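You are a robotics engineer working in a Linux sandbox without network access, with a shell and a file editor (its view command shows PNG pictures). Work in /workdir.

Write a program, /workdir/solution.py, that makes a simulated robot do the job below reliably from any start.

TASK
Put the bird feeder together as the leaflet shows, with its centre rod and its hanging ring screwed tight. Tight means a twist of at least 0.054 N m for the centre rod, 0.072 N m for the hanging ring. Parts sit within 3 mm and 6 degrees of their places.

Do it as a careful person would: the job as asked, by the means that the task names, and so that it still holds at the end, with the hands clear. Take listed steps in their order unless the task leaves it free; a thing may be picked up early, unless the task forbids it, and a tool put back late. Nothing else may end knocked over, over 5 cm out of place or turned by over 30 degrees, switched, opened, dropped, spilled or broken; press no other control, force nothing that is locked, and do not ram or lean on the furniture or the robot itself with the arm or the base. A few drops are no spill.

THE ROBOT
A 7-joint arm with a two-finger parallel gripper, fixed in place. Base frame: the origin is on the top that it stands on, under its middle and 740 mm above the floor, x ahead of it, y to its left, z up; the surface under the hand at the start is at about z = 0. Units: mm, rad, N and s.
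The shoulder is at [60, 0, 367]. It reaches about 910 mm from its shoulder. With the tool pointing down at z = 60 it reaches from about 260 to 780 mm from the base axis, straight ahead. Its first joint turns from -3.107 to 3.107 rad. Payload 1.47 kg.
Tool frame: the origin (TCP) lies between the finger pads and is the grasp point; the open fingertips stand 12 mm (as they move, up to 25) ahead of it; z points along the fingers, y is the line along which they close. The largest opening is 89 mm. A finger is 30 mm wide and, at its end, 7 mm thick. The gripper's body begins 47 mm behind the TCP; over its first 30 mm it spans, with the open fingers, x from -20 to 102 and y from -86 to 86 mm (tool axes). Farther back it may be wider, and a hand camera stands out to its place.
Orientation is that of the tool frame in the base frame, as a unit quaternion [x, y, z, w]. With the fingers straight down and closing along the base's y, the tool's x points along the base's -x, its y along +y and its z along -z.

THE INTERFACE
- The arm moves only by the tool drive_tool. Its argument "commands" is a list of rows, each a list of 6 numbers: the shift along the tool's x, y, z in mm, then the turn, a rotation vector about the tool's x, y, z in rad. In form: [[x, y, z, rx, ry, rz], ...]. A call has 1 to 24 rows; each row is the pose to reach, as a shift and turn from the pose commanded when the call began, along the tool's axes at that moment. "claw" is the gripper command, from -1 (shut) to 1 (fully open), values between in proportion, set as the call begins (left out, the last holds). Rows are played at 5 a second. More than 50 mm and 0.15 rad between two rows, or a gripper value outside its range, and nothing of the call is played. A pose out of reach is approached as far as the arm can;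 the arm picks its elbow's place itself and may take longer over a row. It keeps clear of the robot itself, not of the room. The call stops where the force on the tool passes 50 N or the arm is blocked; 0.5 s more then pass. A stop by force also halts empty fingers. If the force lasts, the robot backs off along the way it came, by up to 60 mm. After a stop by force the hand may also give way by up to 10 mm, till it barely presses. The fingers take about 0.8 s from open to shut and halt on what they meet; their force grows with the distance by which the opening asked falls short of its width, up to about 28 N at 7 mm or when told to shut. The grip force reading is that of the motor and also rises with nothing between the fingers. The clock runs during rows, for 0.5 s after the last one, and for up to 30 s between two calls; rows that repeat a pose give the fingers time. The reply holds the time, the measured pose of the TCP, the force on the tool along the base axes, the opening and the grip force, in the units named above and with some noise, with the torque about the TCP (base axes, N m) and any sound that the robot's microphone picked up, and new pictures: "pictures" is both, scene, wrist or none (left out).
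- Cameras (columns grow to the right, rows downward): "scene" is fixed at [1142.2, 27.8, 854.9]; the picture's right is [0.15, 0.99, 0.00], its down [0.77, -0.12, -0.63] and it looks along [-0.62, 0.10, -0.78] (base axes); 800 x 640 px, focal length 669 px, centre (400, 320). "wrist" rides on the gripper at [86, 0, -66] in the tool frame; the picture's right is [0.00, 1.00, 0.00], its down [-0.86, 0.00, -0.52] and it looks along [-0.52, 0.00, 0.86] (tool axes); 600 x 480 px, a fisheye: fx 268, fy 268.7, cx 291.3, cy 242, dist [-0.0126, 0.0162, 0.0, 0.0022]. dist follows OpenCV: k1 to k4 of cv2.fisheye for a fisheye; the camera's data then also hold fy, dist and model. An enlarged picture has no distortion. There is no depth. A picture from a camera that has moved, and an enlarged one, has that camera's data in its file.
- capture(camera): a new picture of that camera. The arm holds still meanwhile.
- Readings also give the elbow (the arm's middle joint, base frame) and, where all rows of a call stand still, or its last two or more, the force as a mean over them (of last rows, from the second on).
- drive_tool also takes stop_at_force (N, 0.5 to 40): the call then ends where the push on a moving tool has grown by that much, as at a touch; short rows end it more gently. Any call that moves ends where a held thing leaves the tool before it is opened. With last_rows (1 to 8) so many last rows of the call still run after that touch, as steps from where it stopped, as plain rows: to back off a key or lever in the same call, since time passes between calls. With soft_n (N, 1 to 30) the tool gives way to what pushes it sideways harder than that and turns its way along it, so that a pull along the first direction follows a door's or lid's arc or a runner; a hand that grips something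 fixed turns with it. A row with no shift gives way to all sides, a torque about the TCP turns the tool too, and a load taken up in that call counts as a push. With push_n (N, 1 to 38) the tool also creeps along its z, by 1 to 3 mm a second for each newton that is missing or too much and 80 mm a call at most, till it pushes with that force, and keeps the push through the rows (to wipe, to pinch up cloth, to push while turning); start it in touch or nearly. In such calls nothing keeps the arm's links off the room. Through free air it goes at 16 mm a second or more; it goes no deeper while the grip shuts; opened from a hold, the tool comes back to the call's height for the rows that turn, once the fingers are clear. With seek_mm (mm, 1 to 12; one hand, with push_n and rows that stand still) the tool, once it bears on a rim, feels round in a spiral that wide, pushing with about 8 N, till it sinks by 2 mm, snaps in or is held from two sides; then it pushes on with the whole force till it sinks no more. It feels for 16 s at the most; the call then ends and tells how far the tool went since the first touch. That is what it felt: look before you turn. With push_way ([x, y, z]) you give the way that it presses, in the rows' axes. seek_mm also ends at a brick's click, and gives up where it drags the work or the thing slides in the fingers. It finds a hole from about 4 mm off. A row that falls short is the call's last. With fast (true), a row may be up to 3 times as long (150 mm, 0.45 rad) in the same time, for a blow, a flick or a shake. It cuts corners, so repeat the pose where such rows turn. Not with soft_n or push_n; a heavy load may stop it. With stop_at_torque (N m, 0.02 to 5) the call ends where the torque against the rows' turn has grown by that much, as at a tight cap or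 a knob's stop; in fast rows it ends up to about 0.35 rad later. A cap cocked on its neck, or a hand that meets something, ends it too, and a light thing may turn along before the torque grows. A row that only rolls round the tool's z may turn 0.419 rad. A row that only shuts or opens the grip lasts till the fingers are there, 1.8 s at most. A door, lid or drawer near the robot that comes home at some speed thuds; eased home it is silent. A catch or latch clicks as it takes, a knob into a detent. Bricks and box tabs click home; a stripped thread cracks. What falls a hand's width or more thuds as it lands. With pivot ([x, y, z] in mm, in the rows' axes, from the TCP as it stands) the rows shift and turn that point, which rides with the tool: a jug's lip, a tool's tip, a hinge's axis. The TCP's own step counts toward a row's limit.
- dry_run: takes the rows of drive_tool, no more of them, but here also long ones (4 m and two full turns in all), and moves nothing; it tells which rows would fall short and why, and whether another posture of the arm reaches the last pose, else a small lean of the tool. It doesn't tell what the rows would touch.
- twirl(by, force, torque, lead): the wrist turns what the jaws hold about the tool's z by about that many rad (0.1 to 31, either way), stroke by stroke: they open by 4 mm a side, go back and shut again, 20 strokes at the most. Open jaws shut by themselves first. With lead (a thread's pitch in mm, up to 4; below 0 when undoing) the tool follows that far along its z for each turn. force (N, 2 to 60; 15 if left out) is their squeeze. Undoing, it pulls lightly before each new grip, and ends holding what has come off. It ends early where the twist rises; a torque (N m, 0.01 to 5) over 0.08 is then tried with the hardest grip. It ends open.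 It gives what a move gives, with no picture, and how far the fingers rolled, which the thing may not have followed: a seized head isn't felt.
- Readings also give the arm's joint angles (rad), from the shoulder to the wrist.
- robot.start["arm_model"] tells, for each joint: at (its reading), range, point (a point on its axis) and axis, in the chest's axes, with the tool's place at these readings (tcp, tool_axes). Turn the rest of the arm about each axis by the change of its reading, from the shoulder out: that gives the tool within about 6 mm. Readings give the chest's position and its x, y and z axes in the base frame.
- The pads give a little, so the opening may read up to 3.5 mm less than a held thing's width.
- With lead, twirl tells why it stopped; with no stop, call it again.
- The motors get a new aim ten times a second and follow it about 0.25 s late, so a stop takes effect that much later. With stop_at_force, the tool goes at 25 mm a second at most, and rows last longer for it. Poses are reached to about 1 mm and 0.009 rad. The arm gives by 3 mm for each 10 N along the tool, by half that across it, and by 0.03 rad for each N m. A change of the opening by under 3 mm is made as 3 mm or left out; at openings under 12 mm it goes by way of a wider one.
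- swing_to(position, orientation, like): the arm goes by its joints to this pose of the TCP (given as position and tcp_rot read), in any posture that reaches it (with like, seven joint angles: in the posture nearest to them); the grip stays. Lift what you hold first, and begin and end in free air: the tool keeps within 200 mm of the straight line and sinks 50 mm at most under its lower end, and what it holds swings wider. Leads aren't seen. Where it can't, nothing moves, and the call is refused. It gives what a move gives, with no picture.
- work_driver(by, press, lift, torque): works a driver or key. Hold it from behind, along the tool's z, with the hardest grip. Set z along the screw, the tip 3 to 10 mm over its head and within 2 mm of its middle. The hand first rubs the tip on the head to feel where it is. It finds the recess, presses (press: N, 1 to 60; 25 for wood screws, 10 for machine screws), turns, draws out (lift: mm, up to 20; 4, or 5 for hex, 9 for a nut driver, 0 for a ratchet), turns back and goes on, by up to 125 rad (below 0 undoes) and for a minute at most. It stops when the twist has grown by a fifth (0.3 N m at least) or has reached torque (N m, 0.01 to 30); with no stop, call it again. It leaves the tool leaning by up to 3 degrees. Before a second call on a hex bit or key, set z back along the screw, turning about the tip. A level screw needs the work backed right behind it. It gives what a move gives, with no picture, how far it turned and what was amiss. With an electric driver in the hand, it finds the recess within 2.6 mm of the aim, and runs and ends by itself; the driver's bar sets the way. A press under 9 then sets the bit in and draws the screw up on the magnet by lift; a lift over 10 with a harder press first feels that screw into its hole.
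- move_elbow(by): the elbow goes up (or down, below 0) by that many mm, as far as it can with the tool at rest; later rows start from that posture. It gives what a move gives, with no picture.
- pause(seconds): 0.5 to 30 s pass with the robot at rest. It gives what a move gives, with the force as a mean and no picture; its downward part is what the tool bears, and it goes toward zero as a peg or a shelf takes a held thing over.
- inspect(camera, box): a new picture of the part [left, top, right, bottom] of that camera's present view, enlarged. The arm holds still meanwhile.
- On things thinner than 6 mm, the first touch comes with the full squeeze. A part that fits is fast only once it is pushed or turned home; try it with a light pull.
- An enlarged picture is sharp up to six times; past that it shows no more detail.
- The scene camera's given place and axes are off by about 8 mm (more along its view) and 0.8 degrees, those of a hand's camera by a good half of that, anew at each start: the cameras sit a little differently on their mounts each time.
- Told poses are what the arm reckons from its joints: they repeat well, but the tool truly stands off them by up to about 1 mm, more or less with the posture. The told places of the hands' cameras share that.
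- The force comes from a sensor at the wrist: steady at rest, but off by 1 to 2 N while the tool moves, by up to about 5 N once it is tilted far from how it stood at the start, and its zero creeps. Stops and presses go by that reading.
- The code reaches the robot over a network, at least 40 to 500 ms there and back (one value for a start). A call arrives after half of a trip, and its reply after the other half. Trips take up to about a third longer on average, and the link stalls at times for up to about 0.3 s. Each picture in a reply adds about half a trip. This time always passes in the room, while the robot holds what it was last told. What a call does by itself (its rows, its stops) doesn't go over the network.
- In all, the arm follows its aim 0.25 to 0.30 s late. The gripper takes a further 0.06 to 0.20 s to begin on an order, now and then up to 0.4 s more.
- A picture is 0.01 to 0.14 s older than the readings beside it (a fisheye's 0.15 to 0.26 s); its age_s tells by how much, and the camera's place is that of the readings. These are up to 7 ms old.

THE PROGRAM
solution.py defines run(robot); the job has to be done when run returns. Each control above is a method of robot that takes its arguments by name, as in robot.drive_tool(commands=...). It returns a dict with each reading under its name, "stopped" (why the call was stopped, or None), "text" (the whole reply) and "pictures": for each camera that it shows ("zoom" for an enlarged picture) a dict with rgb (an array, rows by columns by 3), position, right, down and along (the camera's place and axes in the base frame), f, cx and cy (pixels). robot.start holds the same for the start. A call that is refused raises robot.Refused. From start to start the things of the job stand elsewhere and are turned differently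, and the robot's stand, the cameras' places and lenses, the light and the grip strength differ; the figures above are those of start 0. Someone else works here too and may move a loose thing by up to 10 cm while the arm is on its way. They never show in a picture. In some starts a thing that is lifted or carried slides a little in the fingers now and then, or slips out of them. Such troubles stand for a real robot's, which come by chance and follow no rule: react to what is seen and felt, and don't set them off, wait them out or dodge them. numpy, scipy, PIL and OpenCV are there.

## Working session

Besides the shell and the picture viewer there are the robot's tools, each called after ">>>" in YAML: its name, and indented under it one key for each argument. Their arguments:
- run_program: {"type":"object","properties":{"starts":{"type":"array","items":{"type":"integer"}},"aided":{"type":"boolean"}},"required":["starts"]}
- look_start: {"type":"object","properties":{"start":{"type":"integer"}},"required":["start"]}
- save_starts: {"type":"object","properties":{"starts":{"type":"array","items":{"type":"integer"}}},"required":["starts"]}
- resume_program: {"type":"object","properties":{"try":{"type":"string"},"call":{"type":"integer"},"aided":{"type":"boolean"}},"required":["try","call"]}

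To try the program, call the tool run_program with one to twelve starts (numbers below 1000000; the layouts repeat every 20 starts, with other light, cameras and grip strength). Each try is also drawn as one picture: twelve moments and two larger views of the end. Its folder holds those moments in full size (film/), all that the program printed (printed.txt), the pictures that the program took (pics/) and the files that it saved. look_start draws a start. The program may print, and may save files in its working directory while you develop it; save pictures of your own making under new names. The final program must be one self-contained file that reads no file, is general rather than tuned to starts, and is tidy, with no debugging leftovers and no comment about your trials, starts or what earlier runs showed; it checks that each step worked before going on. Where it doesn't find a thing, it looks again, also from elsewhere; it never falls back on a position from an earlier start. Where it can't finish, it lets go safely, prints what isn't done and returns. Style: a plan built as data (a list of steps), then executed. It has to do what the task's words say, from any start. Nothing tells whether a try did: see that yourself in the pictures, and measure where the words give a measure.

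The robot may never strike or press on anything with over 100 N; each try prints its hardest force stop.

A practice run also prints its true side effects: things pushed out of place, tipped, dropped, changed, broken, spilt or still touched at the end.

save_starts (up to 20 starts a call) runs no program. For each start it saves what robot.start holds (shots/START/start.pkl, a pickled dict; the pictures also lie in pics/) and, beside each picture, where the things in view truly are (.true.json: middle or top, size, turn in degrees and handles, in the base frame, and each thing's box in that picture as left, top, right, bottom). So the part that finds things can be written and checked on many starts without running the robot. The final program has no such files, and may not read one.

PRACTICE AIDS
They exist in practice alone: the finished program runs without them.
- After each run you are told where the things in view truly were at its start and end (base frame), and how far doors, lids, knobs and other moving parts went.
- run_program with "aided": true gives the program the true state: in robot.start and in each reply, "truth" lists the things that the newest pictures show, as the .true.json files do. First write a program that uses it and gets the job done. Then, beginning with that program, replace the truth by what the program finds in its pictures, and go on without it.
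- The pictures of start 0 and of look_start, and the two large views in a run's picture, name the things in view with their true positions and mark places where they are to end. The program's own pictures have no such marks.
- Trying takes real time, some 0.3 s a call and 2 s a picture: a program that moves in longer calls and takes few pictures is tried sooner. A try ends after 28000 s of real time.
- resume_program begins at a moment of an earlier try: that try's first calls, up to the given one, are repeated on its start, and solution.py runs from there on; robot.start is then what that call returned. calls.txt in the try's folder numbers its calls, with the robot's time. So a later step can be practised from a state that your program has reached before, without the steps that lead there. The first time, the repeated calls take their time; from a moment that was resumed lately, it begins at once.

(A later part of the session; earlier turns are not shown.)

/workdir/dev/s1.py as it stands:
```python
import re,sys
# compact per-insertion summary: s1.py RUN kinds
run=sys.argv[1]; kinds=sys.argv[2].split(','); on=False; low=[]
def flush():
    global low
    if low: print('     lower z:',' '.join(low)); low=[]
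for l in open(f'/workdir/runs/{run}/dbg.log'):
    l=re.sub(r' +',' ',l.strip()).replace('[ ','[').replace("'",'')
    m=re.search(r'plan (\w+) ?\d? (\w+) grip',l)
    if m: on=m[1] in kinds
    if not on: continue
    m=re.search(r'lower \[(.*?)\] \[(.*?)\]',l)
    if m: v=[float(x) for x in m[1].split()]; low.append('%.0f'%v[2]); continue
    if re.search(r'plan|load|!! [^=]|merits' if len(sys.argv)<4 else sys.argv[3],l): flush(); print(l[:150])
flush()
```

View /workdir/runs/025_start49/film.png

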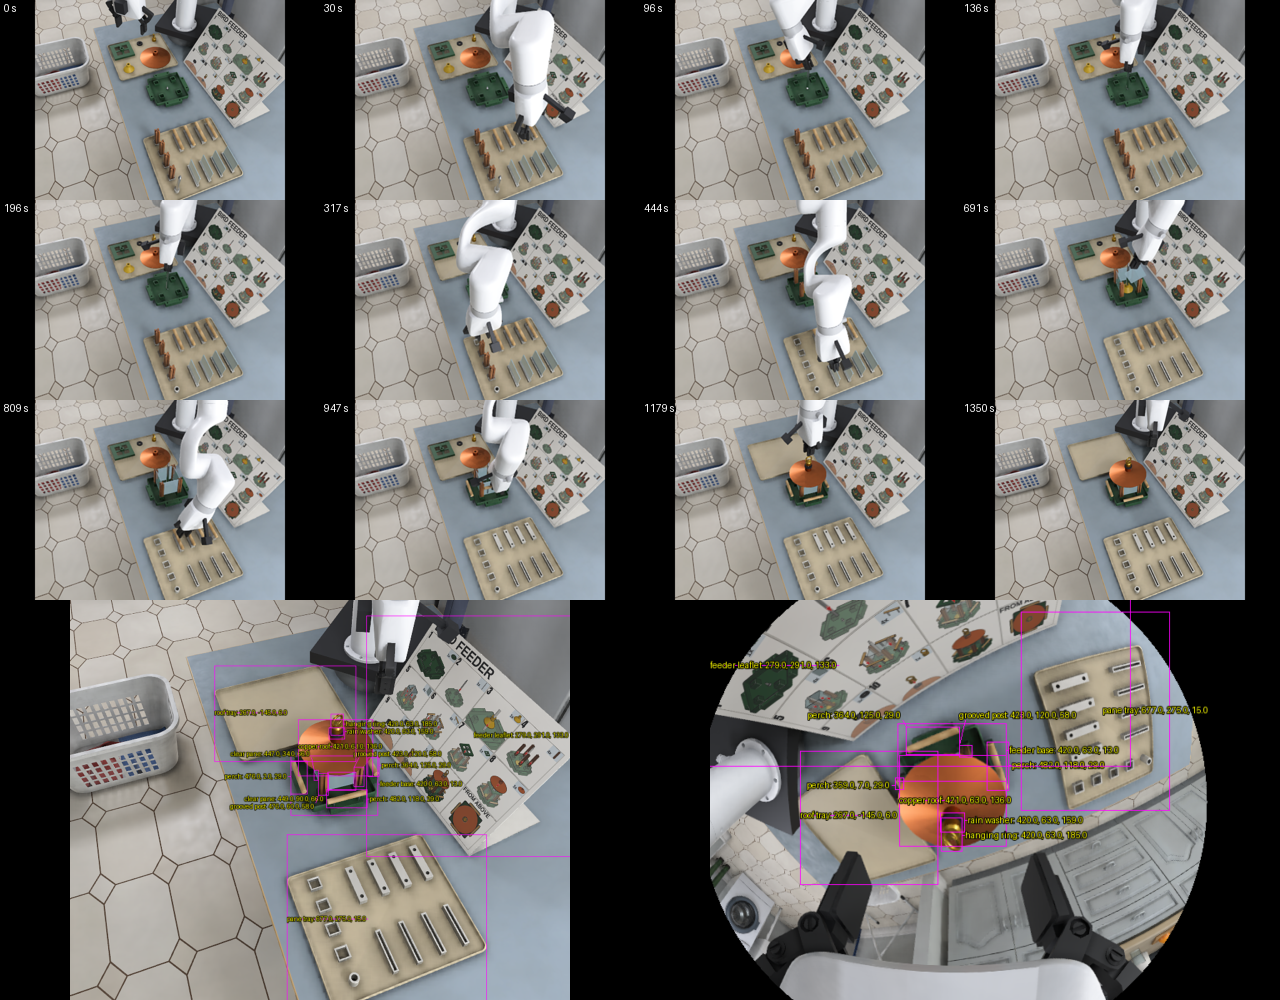

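```bash
cd /workdir/runs; n=$(grep "twists" 025_start31/dbg.log | head -1 | cut -d' ' -f1 | tr -d '#'); sed -n "$((n-9)),$((n+1))p" 025_start31/calls.log | sed 's/  */ /g' | cut -c1-250; echo; sed -n '473,481p' 025_start31/calls.log | sed 's/  */ /g' | cut -c1-330; grep -A8 "plan washer" 025_start31/dbg.log | cut -c1-160; echo; grep -A22 "plan cone" 025_start41/dbg.log | head -30 | cut -c1-170
```

```text
85 drive_tool {'claw': -1.0} 2 [0. 0. 0. 0. 0. 0.] -> 196.0 [559.2, 56.1, 161.7] f [-0.3, 0.1, -0.2] m [-0.02, 0.06, 0.0] gap 10.1 q [-0.15 0.36 0.27 2.11 -0.15 0.69 -1.46] ['mean force: [0.0, 0.14, -0.17]'] 1.8s
86 drive_tool {'stop_at_torque': 0.08} 14 [ 0.19 -0.08 2.68 0. 0. 3.14] -> 200.0 [558.9, 58.2, 161.2] f [-2.0, 2.3, 3.8] m [-0.02, 0.1, 0.07] gap 10.1 q [ 0.35 0.36 -0.24 2.1 0.14 0.69 1.48] ['mean force: [-1.66, 2.2, 3.57]'] 6.9s
87 drive_tool {} 4 [0.21 0.02 0.2 0. 0. 0.1 ] -> 201.5 [559.0, 58.0, 161.2] f [-1.7, 1.9, 3.8] m [0.0, 0.12, 0.07] gap 10.1 q [ 0.36 0.36 -0.26 2.1 0.15 0.69 1.56] ['mean force: [-1.7, 2.01, 3.76]'] 2.4s
88 drive_tool {} 4 [0.18 0.01 0.2 0. 0. 0.1 ] -> 203.0 [559.1, 57.7, 161.1] f [-3.0, 2.0, 5.9] m [0.02, 0.13, 0.03] gap 10.1 q [ 0.38 0.36 -0.27 2.1 0.15 0.69 1.66] ['mean force: [-3.11, 2.02, 5.8]'] 2.1s
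89 drive_tool {} 4 [0.14 0.02 0.18 0. 0. 0.1 ] -> 204.5 [559.3, 57.2, 160.8] f [-3.1, 1.6, 6.2] m [0.01, 0.14, 0.06] gap 9.4 q [ 0.39 0.36 -0.29 2.1 0.17 0.69 1.75] ['mean force: [-3.26, 1.71, 5.96]'] 2.1s
90 drive_tool {} 4 [0.07 0.04 0.14 0. 0. 0.1 ] -> 206.1 [559.3, 57.1, 160.8] f [-3.2, 2.0, 5.9] m [0.06, 0.11, 0.08] gap 9.4 q [ 0.41 0.37 -0.3 2.1 0.18 0.69 1.84] ['mean force: [-3.21, 2.18, 6.05]'] 2.2s
91 drive_tool {} 4 [0.06 0.04 0.14 0. 0. 0.1 ] -> 207.6 [559.3, 57.1, 160.7] f [-3.0, 2.3, 6.0] m [-0.01, 0.13, 0.08] gap 9.4 q [ 0.43 0.37 -0.32 2.1 0.18 0.69 1.93] ['mean force: [-3.14, 2.23, 6.07]'] 2.2s
92 drive_tool {} 4 [0.07 0.03 0.12 0. 0. 0.1 ] -> 209.1 [559.2, 56.9, 160.7] f [-3.3, 2.0, 6.2] m [0.07, 0.13, 0.09] gap 10.1 q [ 0.45 0.37 -0.34 2.1 0.19 0.69 2.03] ['mean force: [-3.26, 1.88, 6.22]'] 2.1s
93 drive_tool {} 4 [0.04 0.03 0.12 0. 0. 0.1 ] -> 210.6 [558.9, 56.5, 161.0] f [-3.5, 0.8, 6.5] m [0.02, 0.11, 0.09] gap 10.1 q [ 0.46 0.37 -0.36 2.1 0.21 0.7 2.12] ['mean force: [-3.54, 0.85, 6.46]'] 2.0s
94 drive_tool {} 4 [-0.04 0.02 0.17 0. 0. 0.1 ] -> 212.2 [558.7, 56.4, 160.9] f [-3.2, 1.2, 6.6] m [-0.07, 0.1, -0.04] gap 10.1 q [ 0.48 0.38 -0.38 2.1 0.21 0.7 2.22] ['mean force: [-3.23, 0.87, 6.48]'] 2.3s
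95 drive_tool {'claw': -0.5505617977530337} 2 [0. 0. 0. 0. 0. 0.] -> 213.9 [558.6, 56.5, 160.8] f [0.3, 0.2, -0.1] m [-0.02, 0.05, 0.0] gap 19.6 q [ 0.48 0.38 -0.38 2.1 0.21 0.7 2.22] ['mean force: [0.21, 0.24, 0.04]'] 1.7s

473 inspect {'camera': 'wrist', 'box': [247, 199, 334, 286]} pic 121
474 drive_tool {} 1 [-0.16 -1.27 21.76 -0. 0. 0. ] -> 943.1 [824.1, -221.3, 62.2] f [-0.3, 0.4, -0.8] m [-0.04, -0.06, 0.01] gap 40.9 q [-0.27 1.26 -0.02 1.06 0.03 0.25 -0.02] [] 1.0s
475 drive_tool {'stop_at_force': 7} 12 [ 0.17 -0.03 40.07 0. 0. 0. ] -> 946.2 [846.2, -227.5, 29.2] f [0.1, 0.2, -0.3] m [-0.01, 0.01, 0.02] gap 40.9 q [-0.27 1.52 -0.02 0.66 0.03 0.38 -0.01] [] 2.3s
476 drive_tool {'claw': -0.3707865168539326} 2 [0. 0. 0. 0. 0. 0.] -> 948.5 [846.0, -227.3, 29.9] f [-0.7, 0.9, 2.4] m [0.0, 0.04, 0.02] gap 28.7 q [-0.27 1.52 -0.02 0.67 0.03 0.38 -0.01] ['mean force: [0.02, 0.45, 1.35]', 'stopped in row 2: the held thing left the tool; the commanded pose is now the measured one'] 2.6s
477 drive_tool {'stop_at_force': 14} 5 [ 8.61 -0.2 -13.42 0. 0. -0. ] -> 950.2 [845.8, -226.9, 45.9] f [0.0, 0.2, -0.6] m [-0.02, -0.03, 0.02] gap 28.7 q [-0.27 1.45 -0.02 0.76 0.03 0.36 -0.01] [] 2.2s
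478 swing_to {'position': [560.6215163163536, 59.42075809322657, 223.82494719826855]} 0 -> 953.4 [560.6, 59.1, 224.2] f [0.3, 0.1, -0.4] m [-0.01, 0.05, 0.02] gap 28.7 q [ 0.37 0.22 -0.07 2.16 -0.8 0.83 1.98] [] 4.4s
479 drive_tool {} 1 [0. 0. 0. 0. 0. 0.] -> 954.3 [561.1, 59.1, 224.3] f [0.1, -0.1, -0.3] m [0.03, 0.03, 0.03] gap 28.7 q [ 0.37 0.22 -0.07 2.16 -0.8 0.83 1.98] ['mean force: [0.23, -0.12, -0.45]'] 1.1s
480 inspect {'camera': 'wrist', 'box': [222, 230, 358, 367]} pic 122
481 inspect {'camera': 'wrist', 'box': [187, 179, 393, 384]} pic 123
#469 p120 plan washer final grip 5 [ 845.83 -228.86   28.64  -16.31]
#473 p121 confirm washer 0.86 [0.19 1.29 0.07 0.  ]
#476 p121 gap 28.7 [-0.7  0.9  2.4]
#481 p123 follow base 0.75 [ 0.07  0.16  0.21 -0.13]
#482 p124 side view 0.82 [-0.11  0.81  2.27] [ 5.4  -1.01 -5.01]
#482 p124 merits [[56.0, 17.0], [69.0, 20.0], [57.0, 19.0], [61.0, 16.0], [17.0, 4.0], [63.0, 20.0], [37.0, -9.0], [14.0, -2.0], [28.0, -21.0], [-24.0, -8.0], [
#482 p124 load 0.90 [-0.01 -1.59  0.2 ] [-0.82 -0.52 -0.68] ['0.90/201', '0.80/20']
#484 p124 lower [ 0.07 -0.51  0.76] [0.1 0.2 0.7]
#489 p126 follow base 0.73 [-0.29  0.07  0.83  0.  ]

#94 p19 plan cone final grip 8 [783.4  -34.53  52.31 108.4 ]
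#99 p20 confirm cone 0.98 [-0.26 -0.87  0.23 -0.01]
#102 p20 gap 17.6 [0.2 0.8 2.1]
#103 p20 swing refused [582.81  33.13 352.47 -47.83 136.01] [-0.21  0.71  0.08  1.05  0.45  1.98  0.75]
#104 p20 swing refused [582.81  33.13 352.47 -47.83 136.01] [-0.21  0.71  0.08  1.05  0.45  1.98  0.75]
#104 p20 swing refused [582.81  33.13 422.47 -47.83 136.01] [-0.22  0.78  0.09  0.74  0.5   2.19  0.87]
#105 p20 swing refused [615.5   -2.87 292.83 -47.83 136.01] [-0.25  0.96  0.09  0.79  0.41  2.01  0.71]
#105 p20 !! cone: there is no clear way for the arm
#105 p20 swing refused [615.5   -2.87 292.83 -47.83 136.01] [-0.25  0.96  0.09  0.79  0.41  2.01  0.71]
#106 p20 swing refused [615.5   -2.87 292.83 -47.83 136.01] [-0.25  0.96  0.09  0.79  0.41  2.01  0.71]
#106 p20 swing refused [582.81  33.13 422.47 -47.83 136.01] [-0.22  0.78  0.09  0.74  0.5   2.19  0.87]
#107 p20 swing refused [615.5   -2.87 292.83 -47.83 136.01] [-0.25  0.96  0.09  0.79  0.41  2.01  0.71]
#107 p20 !! cone: there is no clear way for the arm
#107 p20 swing refused [615.5   -2.87 292.83 -47.83 136.01] [-0.25  0.96  0.09  0.79  0.41  2.01  0.71]
#108 p20 swing refused [615.5   -2.87 292.83 -47.83 136.01] [-0.25  0.96  0.09  0.79  0.41  2.01  0.71]
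#109 p20 swing refused [582.81  33.13 352.47 -47.83 136.01] [-0.21  0.71  0.08  1.05  0.45  1.98  0.75]
#115 p22 follow base 0.84 [-0.31 -0.85  0.28  0.29]
#116 p23 side view 0.86 [-0.84 -0.1   3.72] [-8.84 -9.43  2.19]
#116 p23 merits [[65.0, 62.0], [64.0, 64.0], [60.0, 60.0], [-20.0, 8.0], [-8.0, -11.0], [-22.0, -44.0], [-8.0, -46.0], [-34.0, -55.0], [-7.0, -53.0], [36.0, -36.0], [61.0
#116 p23 load 0.88 [-0.24 -0.82 -0.6 ] [-0.46  0.43  0.4 ] ['0.90/277', '0.85/126']
#122 p23 lower [ 0.56 -0.1   0.95] [-0.4  0.8  0.9]
#127 p25 follow base 0.86 [ 1.22  0.12  0.99 -0.1 ]
#127 p25 above cone 0.94 [-0.39 -0.54 -0.02] 0.52 1.7
```

```bash
cd /workdir/dev; P='plan|load|!! [^=]|merits|follow|side'; python3 s1.py 025_start49 pane "$P" | tail -17 | cut -c1-170; echo; python3 s1.py 025_start52 pane "$P" | head -9 | cut -c1-170;  echo; python3 s1.py 025_start51 perch "$P" | sed -n '7,14p' | cut -c1-170; echo; python3 s1.py 025_start21 cone "$P" | head -9 | cut -c1-170
```

```text
#347 p85 !! pane 4: the part does not go in
#351 p87 follow base 0.85 [0.34 -0.05 -0.12 0.16]
#352 p88 side view 0.77 [0.83 0.54 0. ] [0.36 -5.28 1.83]
#352 p88 merits [[-1.0, -19.0], [14.0, -13.0], [10.0, -19.0], [-1.0, -21.0], [-4.0, -15.0], [3.0, -25.0], [-6.0, -17.0], [3.0, -25.0], [-2.0, -18.0], 
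#352 p88 merits [[-1.0, -19.0], [15.0, 23.0], [10.0, -19.0], [-1.0, -21.0], [-4.0, -15.0], [3.0, -25.0], [-6.0, -17.0], [3.0, -25.0], [-2.0, -18.0], [
#352 p88 load 0.93 [-11.06 15.73 0.55] [-1.06 -0.23 26.82] [0.96/104, 0.91/153]
#352 p88 replan (True, base)
#358 p90 follow base 0.77 [-0.14 -0.22 0.17 0.06]
#359 p91 side view 0.74 [0.94 0.81 -0. ] [-0.9 -4.79 3.08]
#359 p91 merits [[10.0, 7.0], [12.0, 14.0], [9.0, 1.0], [9.0, -3.0], [15.0, 10.0], [7.0, -12.0], [17.0, -14.0], [8.0, -13.0], [13.0, -16.0], [9.0, -13
#359 p91 load 0.86 [-1.55 1.53 0.16] [0.49 0.69 3.3 ] [0.93/120, 0.81/150]
#359 p91 replan (True, base)
#363 p93 follow base 0.80 [-0.08 -0.02 0.06 -0.02]
#364 p94 side view 0.74 [0.89 0.78 -0.24] [-1.2 -4.83 2.36]
#364 p94 load 0.83 [-0.06 0.3 0.02] [0.07 -0.03 0.23] [0.94/124, 0.75/156]
     lower z: -0
#373 p96 follow base 0.85 [0.04 0.33 0.21 -0.09]

#210 p49 plan pane 1 final grip 3 [324.24 325.95 91.97 136.02]
#216 p51 follow rack 0.63 [-1.18 -0.89 0.03 -0.14]
#225 p53 follow base 0.72 [-1.13 2.87 -0.09 -0.23]
#226 p54 side view 0.93 [-0.9 0.28 -2.56] [-11.66 2.34 4.63]
#226 p54 merits [[7.0, 6.0], [6.0, 17.0], [4.0, 23.0], [4.0, -9.0], [11.0, 8.0], [4.0, -12.0], [3.0, -14.0], [1.0, 1.0], [4.0, -9.0], [6.0, 21.0], [-0
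#226 p54 load 0.83 [1.51 -2.34 0.15] [-0.13 -0.58 1.56] [0.77/168, 0.90/118]
     lower z: 86 86 86 86 86 86 86 86 86 86 5
#255 p56 follow base 0.73 [0.48 -0.79 -0.12 0.23]
#255 p56 plan pane 2 final grip 9 [286.29 295.86 94.47 135.88]

#321 p83 plan perch 2 final grip 3 [328.83 195.21 55.9 135.66]
#334 p86 follow base 0.70 [-0.75 -0.71 0.34 0. ]
#335 p87 side view 0.76 [-0.47 1.49 4.72] [3.09 4.16 4.71]
#335 p87 load 0.85 [0.01 -0.48 0.57] [-0.48 0.29 0.53] [0.92/149, 0.74/98]
     lower z: 14 14 13 13 14 14 13 14 14 14 14 14 14 14 0
#370 p89 follow base 0.70 [-0.67 0.16 0.15 -0.18]
#370 p89 plan perch 3 final grip 5 [186.91 144.4 51.21 137.34]
#384 p92 follow base 0.71 [0.81 0.37 0.25 -0.08]

#96 p19 plan cone final grip 6 [782.48 -48.59 53.16 -110.84]
#109 p22 follow base 0.51 [1.8 0.36 0.93 -0.13]
#110 p23 side view 0.90 [-0.54 -0.82 4.33] [-6.48 11.57 6.43]
#110 p23 load 0.83 [0.22 -0.14 0.19] [0.57 -0.44 -0.18] [0.84/280, 0.79/39]
     lower z: 150 150 150 150 131 131 -1
#132 p25 follow base 0.76 [-0.76 -0.07 0.18 -0.1 ]
```

```bash
cd /workdir; ls; cat build.sh; cat b; wc -l src/*.py
```

```text
b
build.sh
dev
pics
runs
shots
solution.py
src
src_v2
src_v3
src_v4
src_v5
start0
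#!/bin/bash
# build.sh            -> final program;  build.sh dev [extra.py] -> with development hooks
cd /workdir
if [ "$1" = dev ]; then cat src/*.py dev/hook.py $2 > solution.py; else cat src/*.py | grep -v '^\s*dbg(' > solution.py; fi
python3 -m py_compile solution.py && wc -l solution.py; rm -rf __pycache__
#!/bin/bash
# ./b LAST [resume state]
cd /workdir; printf 'LAST = "%s"\nRESUME = "%s"\n' "$1" "${2:+/workdir/runs/$2}" > /tmp/cfg.py; ./build.sh dev "dev/x1.py /tmp/cfg.py"
   292 src/a_geom.py
   335 src/b_shapes.py
   366 src/c_vision.py
   310 src/d_arm.py
   355 src/e_sight.py
   150 src/f_planner.py
   302 src/g_job.py
    15 src/z_run.py
  2125 total
```

```bash
cd /workdir; cat src/a_geom.py src/z_run.py
```

```text
"""Assembles the bird feeder in the order of its leaflet.

The hand camera is calibrated on the feeder base. Every part is found by fitting
its outline to pictures, measured again in the fingers, set in its place by
sight and touch, and checked there. Units: mm, rad, N. Poses are 4 x 4 matrices.
"""
import copy
import functools
import itertools
import operator
from dataclasses import dataclass, replace

import cv2
import numpy as np
from scipy.optimize import least_squares
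from scipy.spatial import ConvexHull
from scipy.spatial.transform import Rotation

rad = np.radians
norm = np.linalg.norm
inv = np.linalg.inv
score = operator.itemgetter(0)
UP = np.array([0.0, 0.0, 1.0])
QUARTERS = [k * np.pi / 2 for k in range(4)]


class Trouble(Exception):
    """A step did not work. The message says what was seen or felt; place, where a lost part was last."""

    def __init__(self, message, place=None):
        super().__init__(message)
        self.place = place


# ---------------------------------------------------------------- geometry

def turn(vector):
    return cv2.Rodrigues(np.array(vector, float))[0]


def turn_of(matrix):
    return Rotation.from_matrix(matrix[:3, :3]).as_rotvec()


def pose(position=(0, 0, 0), rotation=(0, 0, 0)):
    """A pose from a position and a rotation matrix or rotation vector."""
    result = np.eye(4)
    result[:3, :3] = rotation if np.ndim(rotation) == 2 else turn(rotation)
    result[:3, 3] = position
    return result


def spin(angle):
    return pose(rotation=(0, 0, angle))


def carry(frame, points):
    return np.asarray(points, float) @ frame[:3, :3].T + frame[:3, 3]


def shifted(frame, shift):
    return pose(frame[:3, 3] + shift, frame[:3, :3])


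def raised(frame, height):
    return shifted(frame, height * UP)


def heading(frame):
    return np.arctan2(frame[1, 0], frame[0, 0])


def lean(frame):
    """The angle between a frame's z and the vertical."""
    return np.arccos(np.clip(frame[2, 2], -1, 1))


def level(frame, height=0.0):
    """The frame set upright at a height."""
    return pose((*frame[:2, 3], height), (0, 0, heading(frame)))


def apart(a, b):
    return norm(a[:3, 3] - b[:3, 3])


def wrap(angle, period=2 * np.pi):
    return (angle + period / 2) % period - period / 2


def unit(vector):
    return vector / (norm(vector, axis=-1, keepdims=True) + 1e-12)


def around(axis, count):
    """Unit vectors evenly spread around an axis."""
    axis = unit(np.asarray(axis, float))
    first = unit(np.cross(axis, (0, 1, 0) if abs(axis[1]) < 0.9 else (1, 0, 0)))
    angles = np.arange(count) * 2 * np.pi / count
    return np.outer(np.cos(angles), first) + np.outer(np.sin(angles), np.cross(axis, first))


def along(a, b, step, margin=0.0):
    """Points on the line from a to b, a margin clear of its ends."""
    length = norm(b - a)
    margin = min(margin, length / 3)
    count = max(2, int(np.ceil((length - 2 * margin) / step)) + 1)
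    return a + np.outer(np.linspace(margin, length - margin, count), unit(b - a))


def corners(low, high):
    return np.array(list(itertools.product(*zip(low, high))), float)


def pointing_down(yaw, pitch=0.0, roll=0.0):
    """Tool axes with x along yaw; roll swings the fingers about that line, pitch toward it."""
    return turn((0, 0, yaw)) @ np.diag([1.0, -1, -1]) @ turn((roll, 0, 0)) @ turn((0, pitch, 0))


class Solid:
    """A convex lump: its bounding planes and points along its edges."""

    def __init__(self, vertices):
        hull = ConvexHull(vertices)
        self.planes = np.unique(hull.equations.round(5), axis=0)
        self.centre = (vertices.min(0) + vertices.max(0)) / 2
        self.radius = norm(vertices - self.centre, axis=1).max()
        self.vertices = vertices
        points = []
        for face, others in enumerate(hull.neighbors):
            for k, other in enumerate(others):
                if other > face and hull.equations[face, :3] @ hull.equations[other, :3] < 0.9999:
                    a, b = vertices[np.delete(hull.simplices[face], k)]
                    points.append(along(a, b, max(4.0, self.radius / 20)))
        self.points = np.unique(np.vstack(points).round(2), axis=0)

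    def distance(self, points):
        return (points @ self.planes[:, :3].T + self.planes[:, 3]).max(1)

    def hides(self, points, eye):
        depth = points @ self.planes[:, :3].T + self.planes[:, 3] + 0.2
        slope = (eye - points) @ self.planes[:, :3].T
        crossing = -depth / np.where(abs(slope) < 1e-9, 1e-9, slope)
        enters = np.where(slope < 0, crossing, 0).max(1)
        leaves = np.where(slope >= 0, crossing, 1).min(1)
        return np.maximum(enters, 0) < np.minimum(leaves, 1)


class Shape:
    """A rigid thing: convex lumps and the edges that show in a picture. Parts can lie on its floor."""

    def __init__(self, clear=False, floor=-np.inf):
        self.clear, self.floor = clear, floor
        self.solids, self.lines, self.circles, self.flanks = [], [], [], []

    def lump(self, vertices):
        self.solids.append(Solid(np.asarray(vertices, float)))

    def block(self, low, high, frame=np.eye(4), seen=True):
        points = carry(frame, corners(low, high))
        self.lump(points)
        if seen:
            self.lines += [(points[i], points[i | bit]) for i in range(8) for bit in (1, 2, 4) if not i & bit]

    def square(self, low, high, z, frame=np.eye(4)):
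        points = carry(frame, corners((*low, z), (*high, z)))[[0, 2, 6, 4]]
        self.lines += list(zip(points, np.roll(points, 1, 0)))

    def circle(self, centre, radius, axis=UP):
        self.circles.append((np.array(centre, float), radius, unit(np.array(axis, float))))

    def round(self, a, b, radius, radius_b=None, rims=(True, True)):
        """A cylinder or cone from a to b."""
        a, b = np.array(a, float), np.array(b, float)
        radius_b = radius if radius_b is None else radius_b
        ring = around(b - a, 16)
        self.lump(np.r_[a + radius * ring, b + radius_b * ring])
        self.flanks.append((a, b, radius, radius_b))
        for shown, centre, size in zip(rims, (a, b), (radius, radius_b)):
            if shown:
                self.circle(centre, size, b - a)

    def vertices(self):
        return np.vstack([solid.vertices for solid in self.solids])

    def centre(self):
        return (self.vertices.min(0) + self.vertices.max(0)) / 2

    def radius(self):
        return norm(self.vertices - self.centre, axis=1).max()

    def balls(self):
        return np.array([s.centre for s in self.solids]), np.array([s.radius for s in self.solids])

    def core(self):
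        """Some points spread through the inside."""
        points = np.random.default_rng(0).uniform(self.vertices.min(0), self.vertices.max(0), (600, 3))
        return points[np.min([solid.distance(points) for solid in self.solids], 0) < -0.7][:30]

    def outline(self, eye, step):
        """Points on the edges, with their directions, for an eye in the shape's frame."""
        lines = list(self.lines)
        for a, b, radius, radius_b in self.flanks:
            axis = unit(b - a)
            height = (eye - a) @ axis
            out = eye - a - height * axis
            cosine = (radius + (radius_b - radius) * height / norm(b - a)) / (norm(out) + 1e-9)
            if abs(cosine) < 1:
                for side in (-1, 1):
                    way = cosine * unit(out) + side * np.sqrt(1 - cosine ** 2) * np.cross(axis, unit(out))
                    lines.append((a + radius * way, b + radius_b * way))
        points = [along(a, b, step, 1.0) for a, b in lines]
        ways = [np.tile(unit(b - a), (len(p), 1)) for (a, b), p in zip(lines, points)]
        for centre, radius, axis in self.circles:
            ring = around(axis, max(12, int(2 * np.pi * radius / step)))
            points.append(centre + radius * ring)
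            ways.append(np.cross(axis, ring))
        return np.vstack(points), np.vstack(ways)

    def hides(self, points, eye):
        """Which points the shape hides from an eye, all in its own frame."""
        hidden = np.zeros(len(points), bool)
        sight = unit(points - eye)
        for solid in self.solids:
            near = ~hidden & (norm(np.cross(sight, solid.centre - eye), axis=1) < solid.radius)
            if near.any():
                hidden[near] = solid.hides(points[near], eye)
        return hidden


@dataclass
class Body:
    shape: Shape
    pose: np.ndarray

    @property
    def centre(self):
        return carry(self.pose, self.shape.centre)

    @property
    def vertices(self):
        return carry(self.pose, self.shape.vertices)

    def hides(self, points, eye):
        back = inv(self.pose)
        return self.shape.hides(carry(back, points), carry(back, eye))

    def distance(self, points):
        local = carry(inv(self.pose), points)
        return np.min([solid.distance(local) for solid in self.shape.solids], 0)


class Group(Shape):
    """Several bodies that are looked for as one, in the frame of the first."""

    def __init__(self, bodies):
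        super().__init__()
        self.members = [Body(body.shape, inv(bodies[0].pose) @ body.pose) for body in bodies]
        self.vertices = np.vstack([member.vertices for member in self.members])

    def outline(self, eye, step):
        lines = [(member.pose, *member.shape.outline(carry(inv(member.pose), eye), step)) for member in self.members]
        return (np.vstack([carry(at, points) for at, points, _ in lines]),
                np.vstack([ways @ at[:3, :3].T for at, _, ways in lines]))

    def hides(self, points, eye):
        return np.any([member.hides(points, eye) for member in self.members if not member.shape.clear], 0)


def gap_between(a, b, limit):
    """The room between two bodies, counted up to a limit."""
    if norm(a.centre - b.centre) - a.shape.radius - b.shape.radius > limit:
        return limit
    there = inv(b.pose) @ a.pose
    back = inv(there)
    (centres_a, radii_a), (centres_b, radii_b) = a.shape.balls, b.shape.balls
    rough = norm(carry(there, centres_a)[:, None] - centres_b, axis=2) - radii_a[:, None] - radii_b
    for i, j in zip(*np.nonzero(rough < limit)):
        one, other = a.shape.solids[i], b.shape.solids[j]
        if other.distance(carry(there, one.centre[None]))[0] - one.radius > limit:
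            continue
        if one.distance(carry(back, other.centre[None]))[0] - other.radius > limit:
            continue
        limit = min(limit, other.distance(carry(there, one.points)).min(),
                    one.distance(carry(back, other.points)).min())
    return limit



def run(robot):
    job = Job(robot)
    undone = [step.name for step in PLAN]
    try:
        job.survey()
        for step in PLAN:
            job.fit(step)
            undone.remove(step.name)
        undone = job.sight.review()
    except (Trouble, robot.Refused) as trouble:
        print(f"stopped: {trouble}")
        job.leave(undone[0] if undone else None)
    print(f"not done: {', '.join(undone)}" if undone else "the feeder is complete")
```

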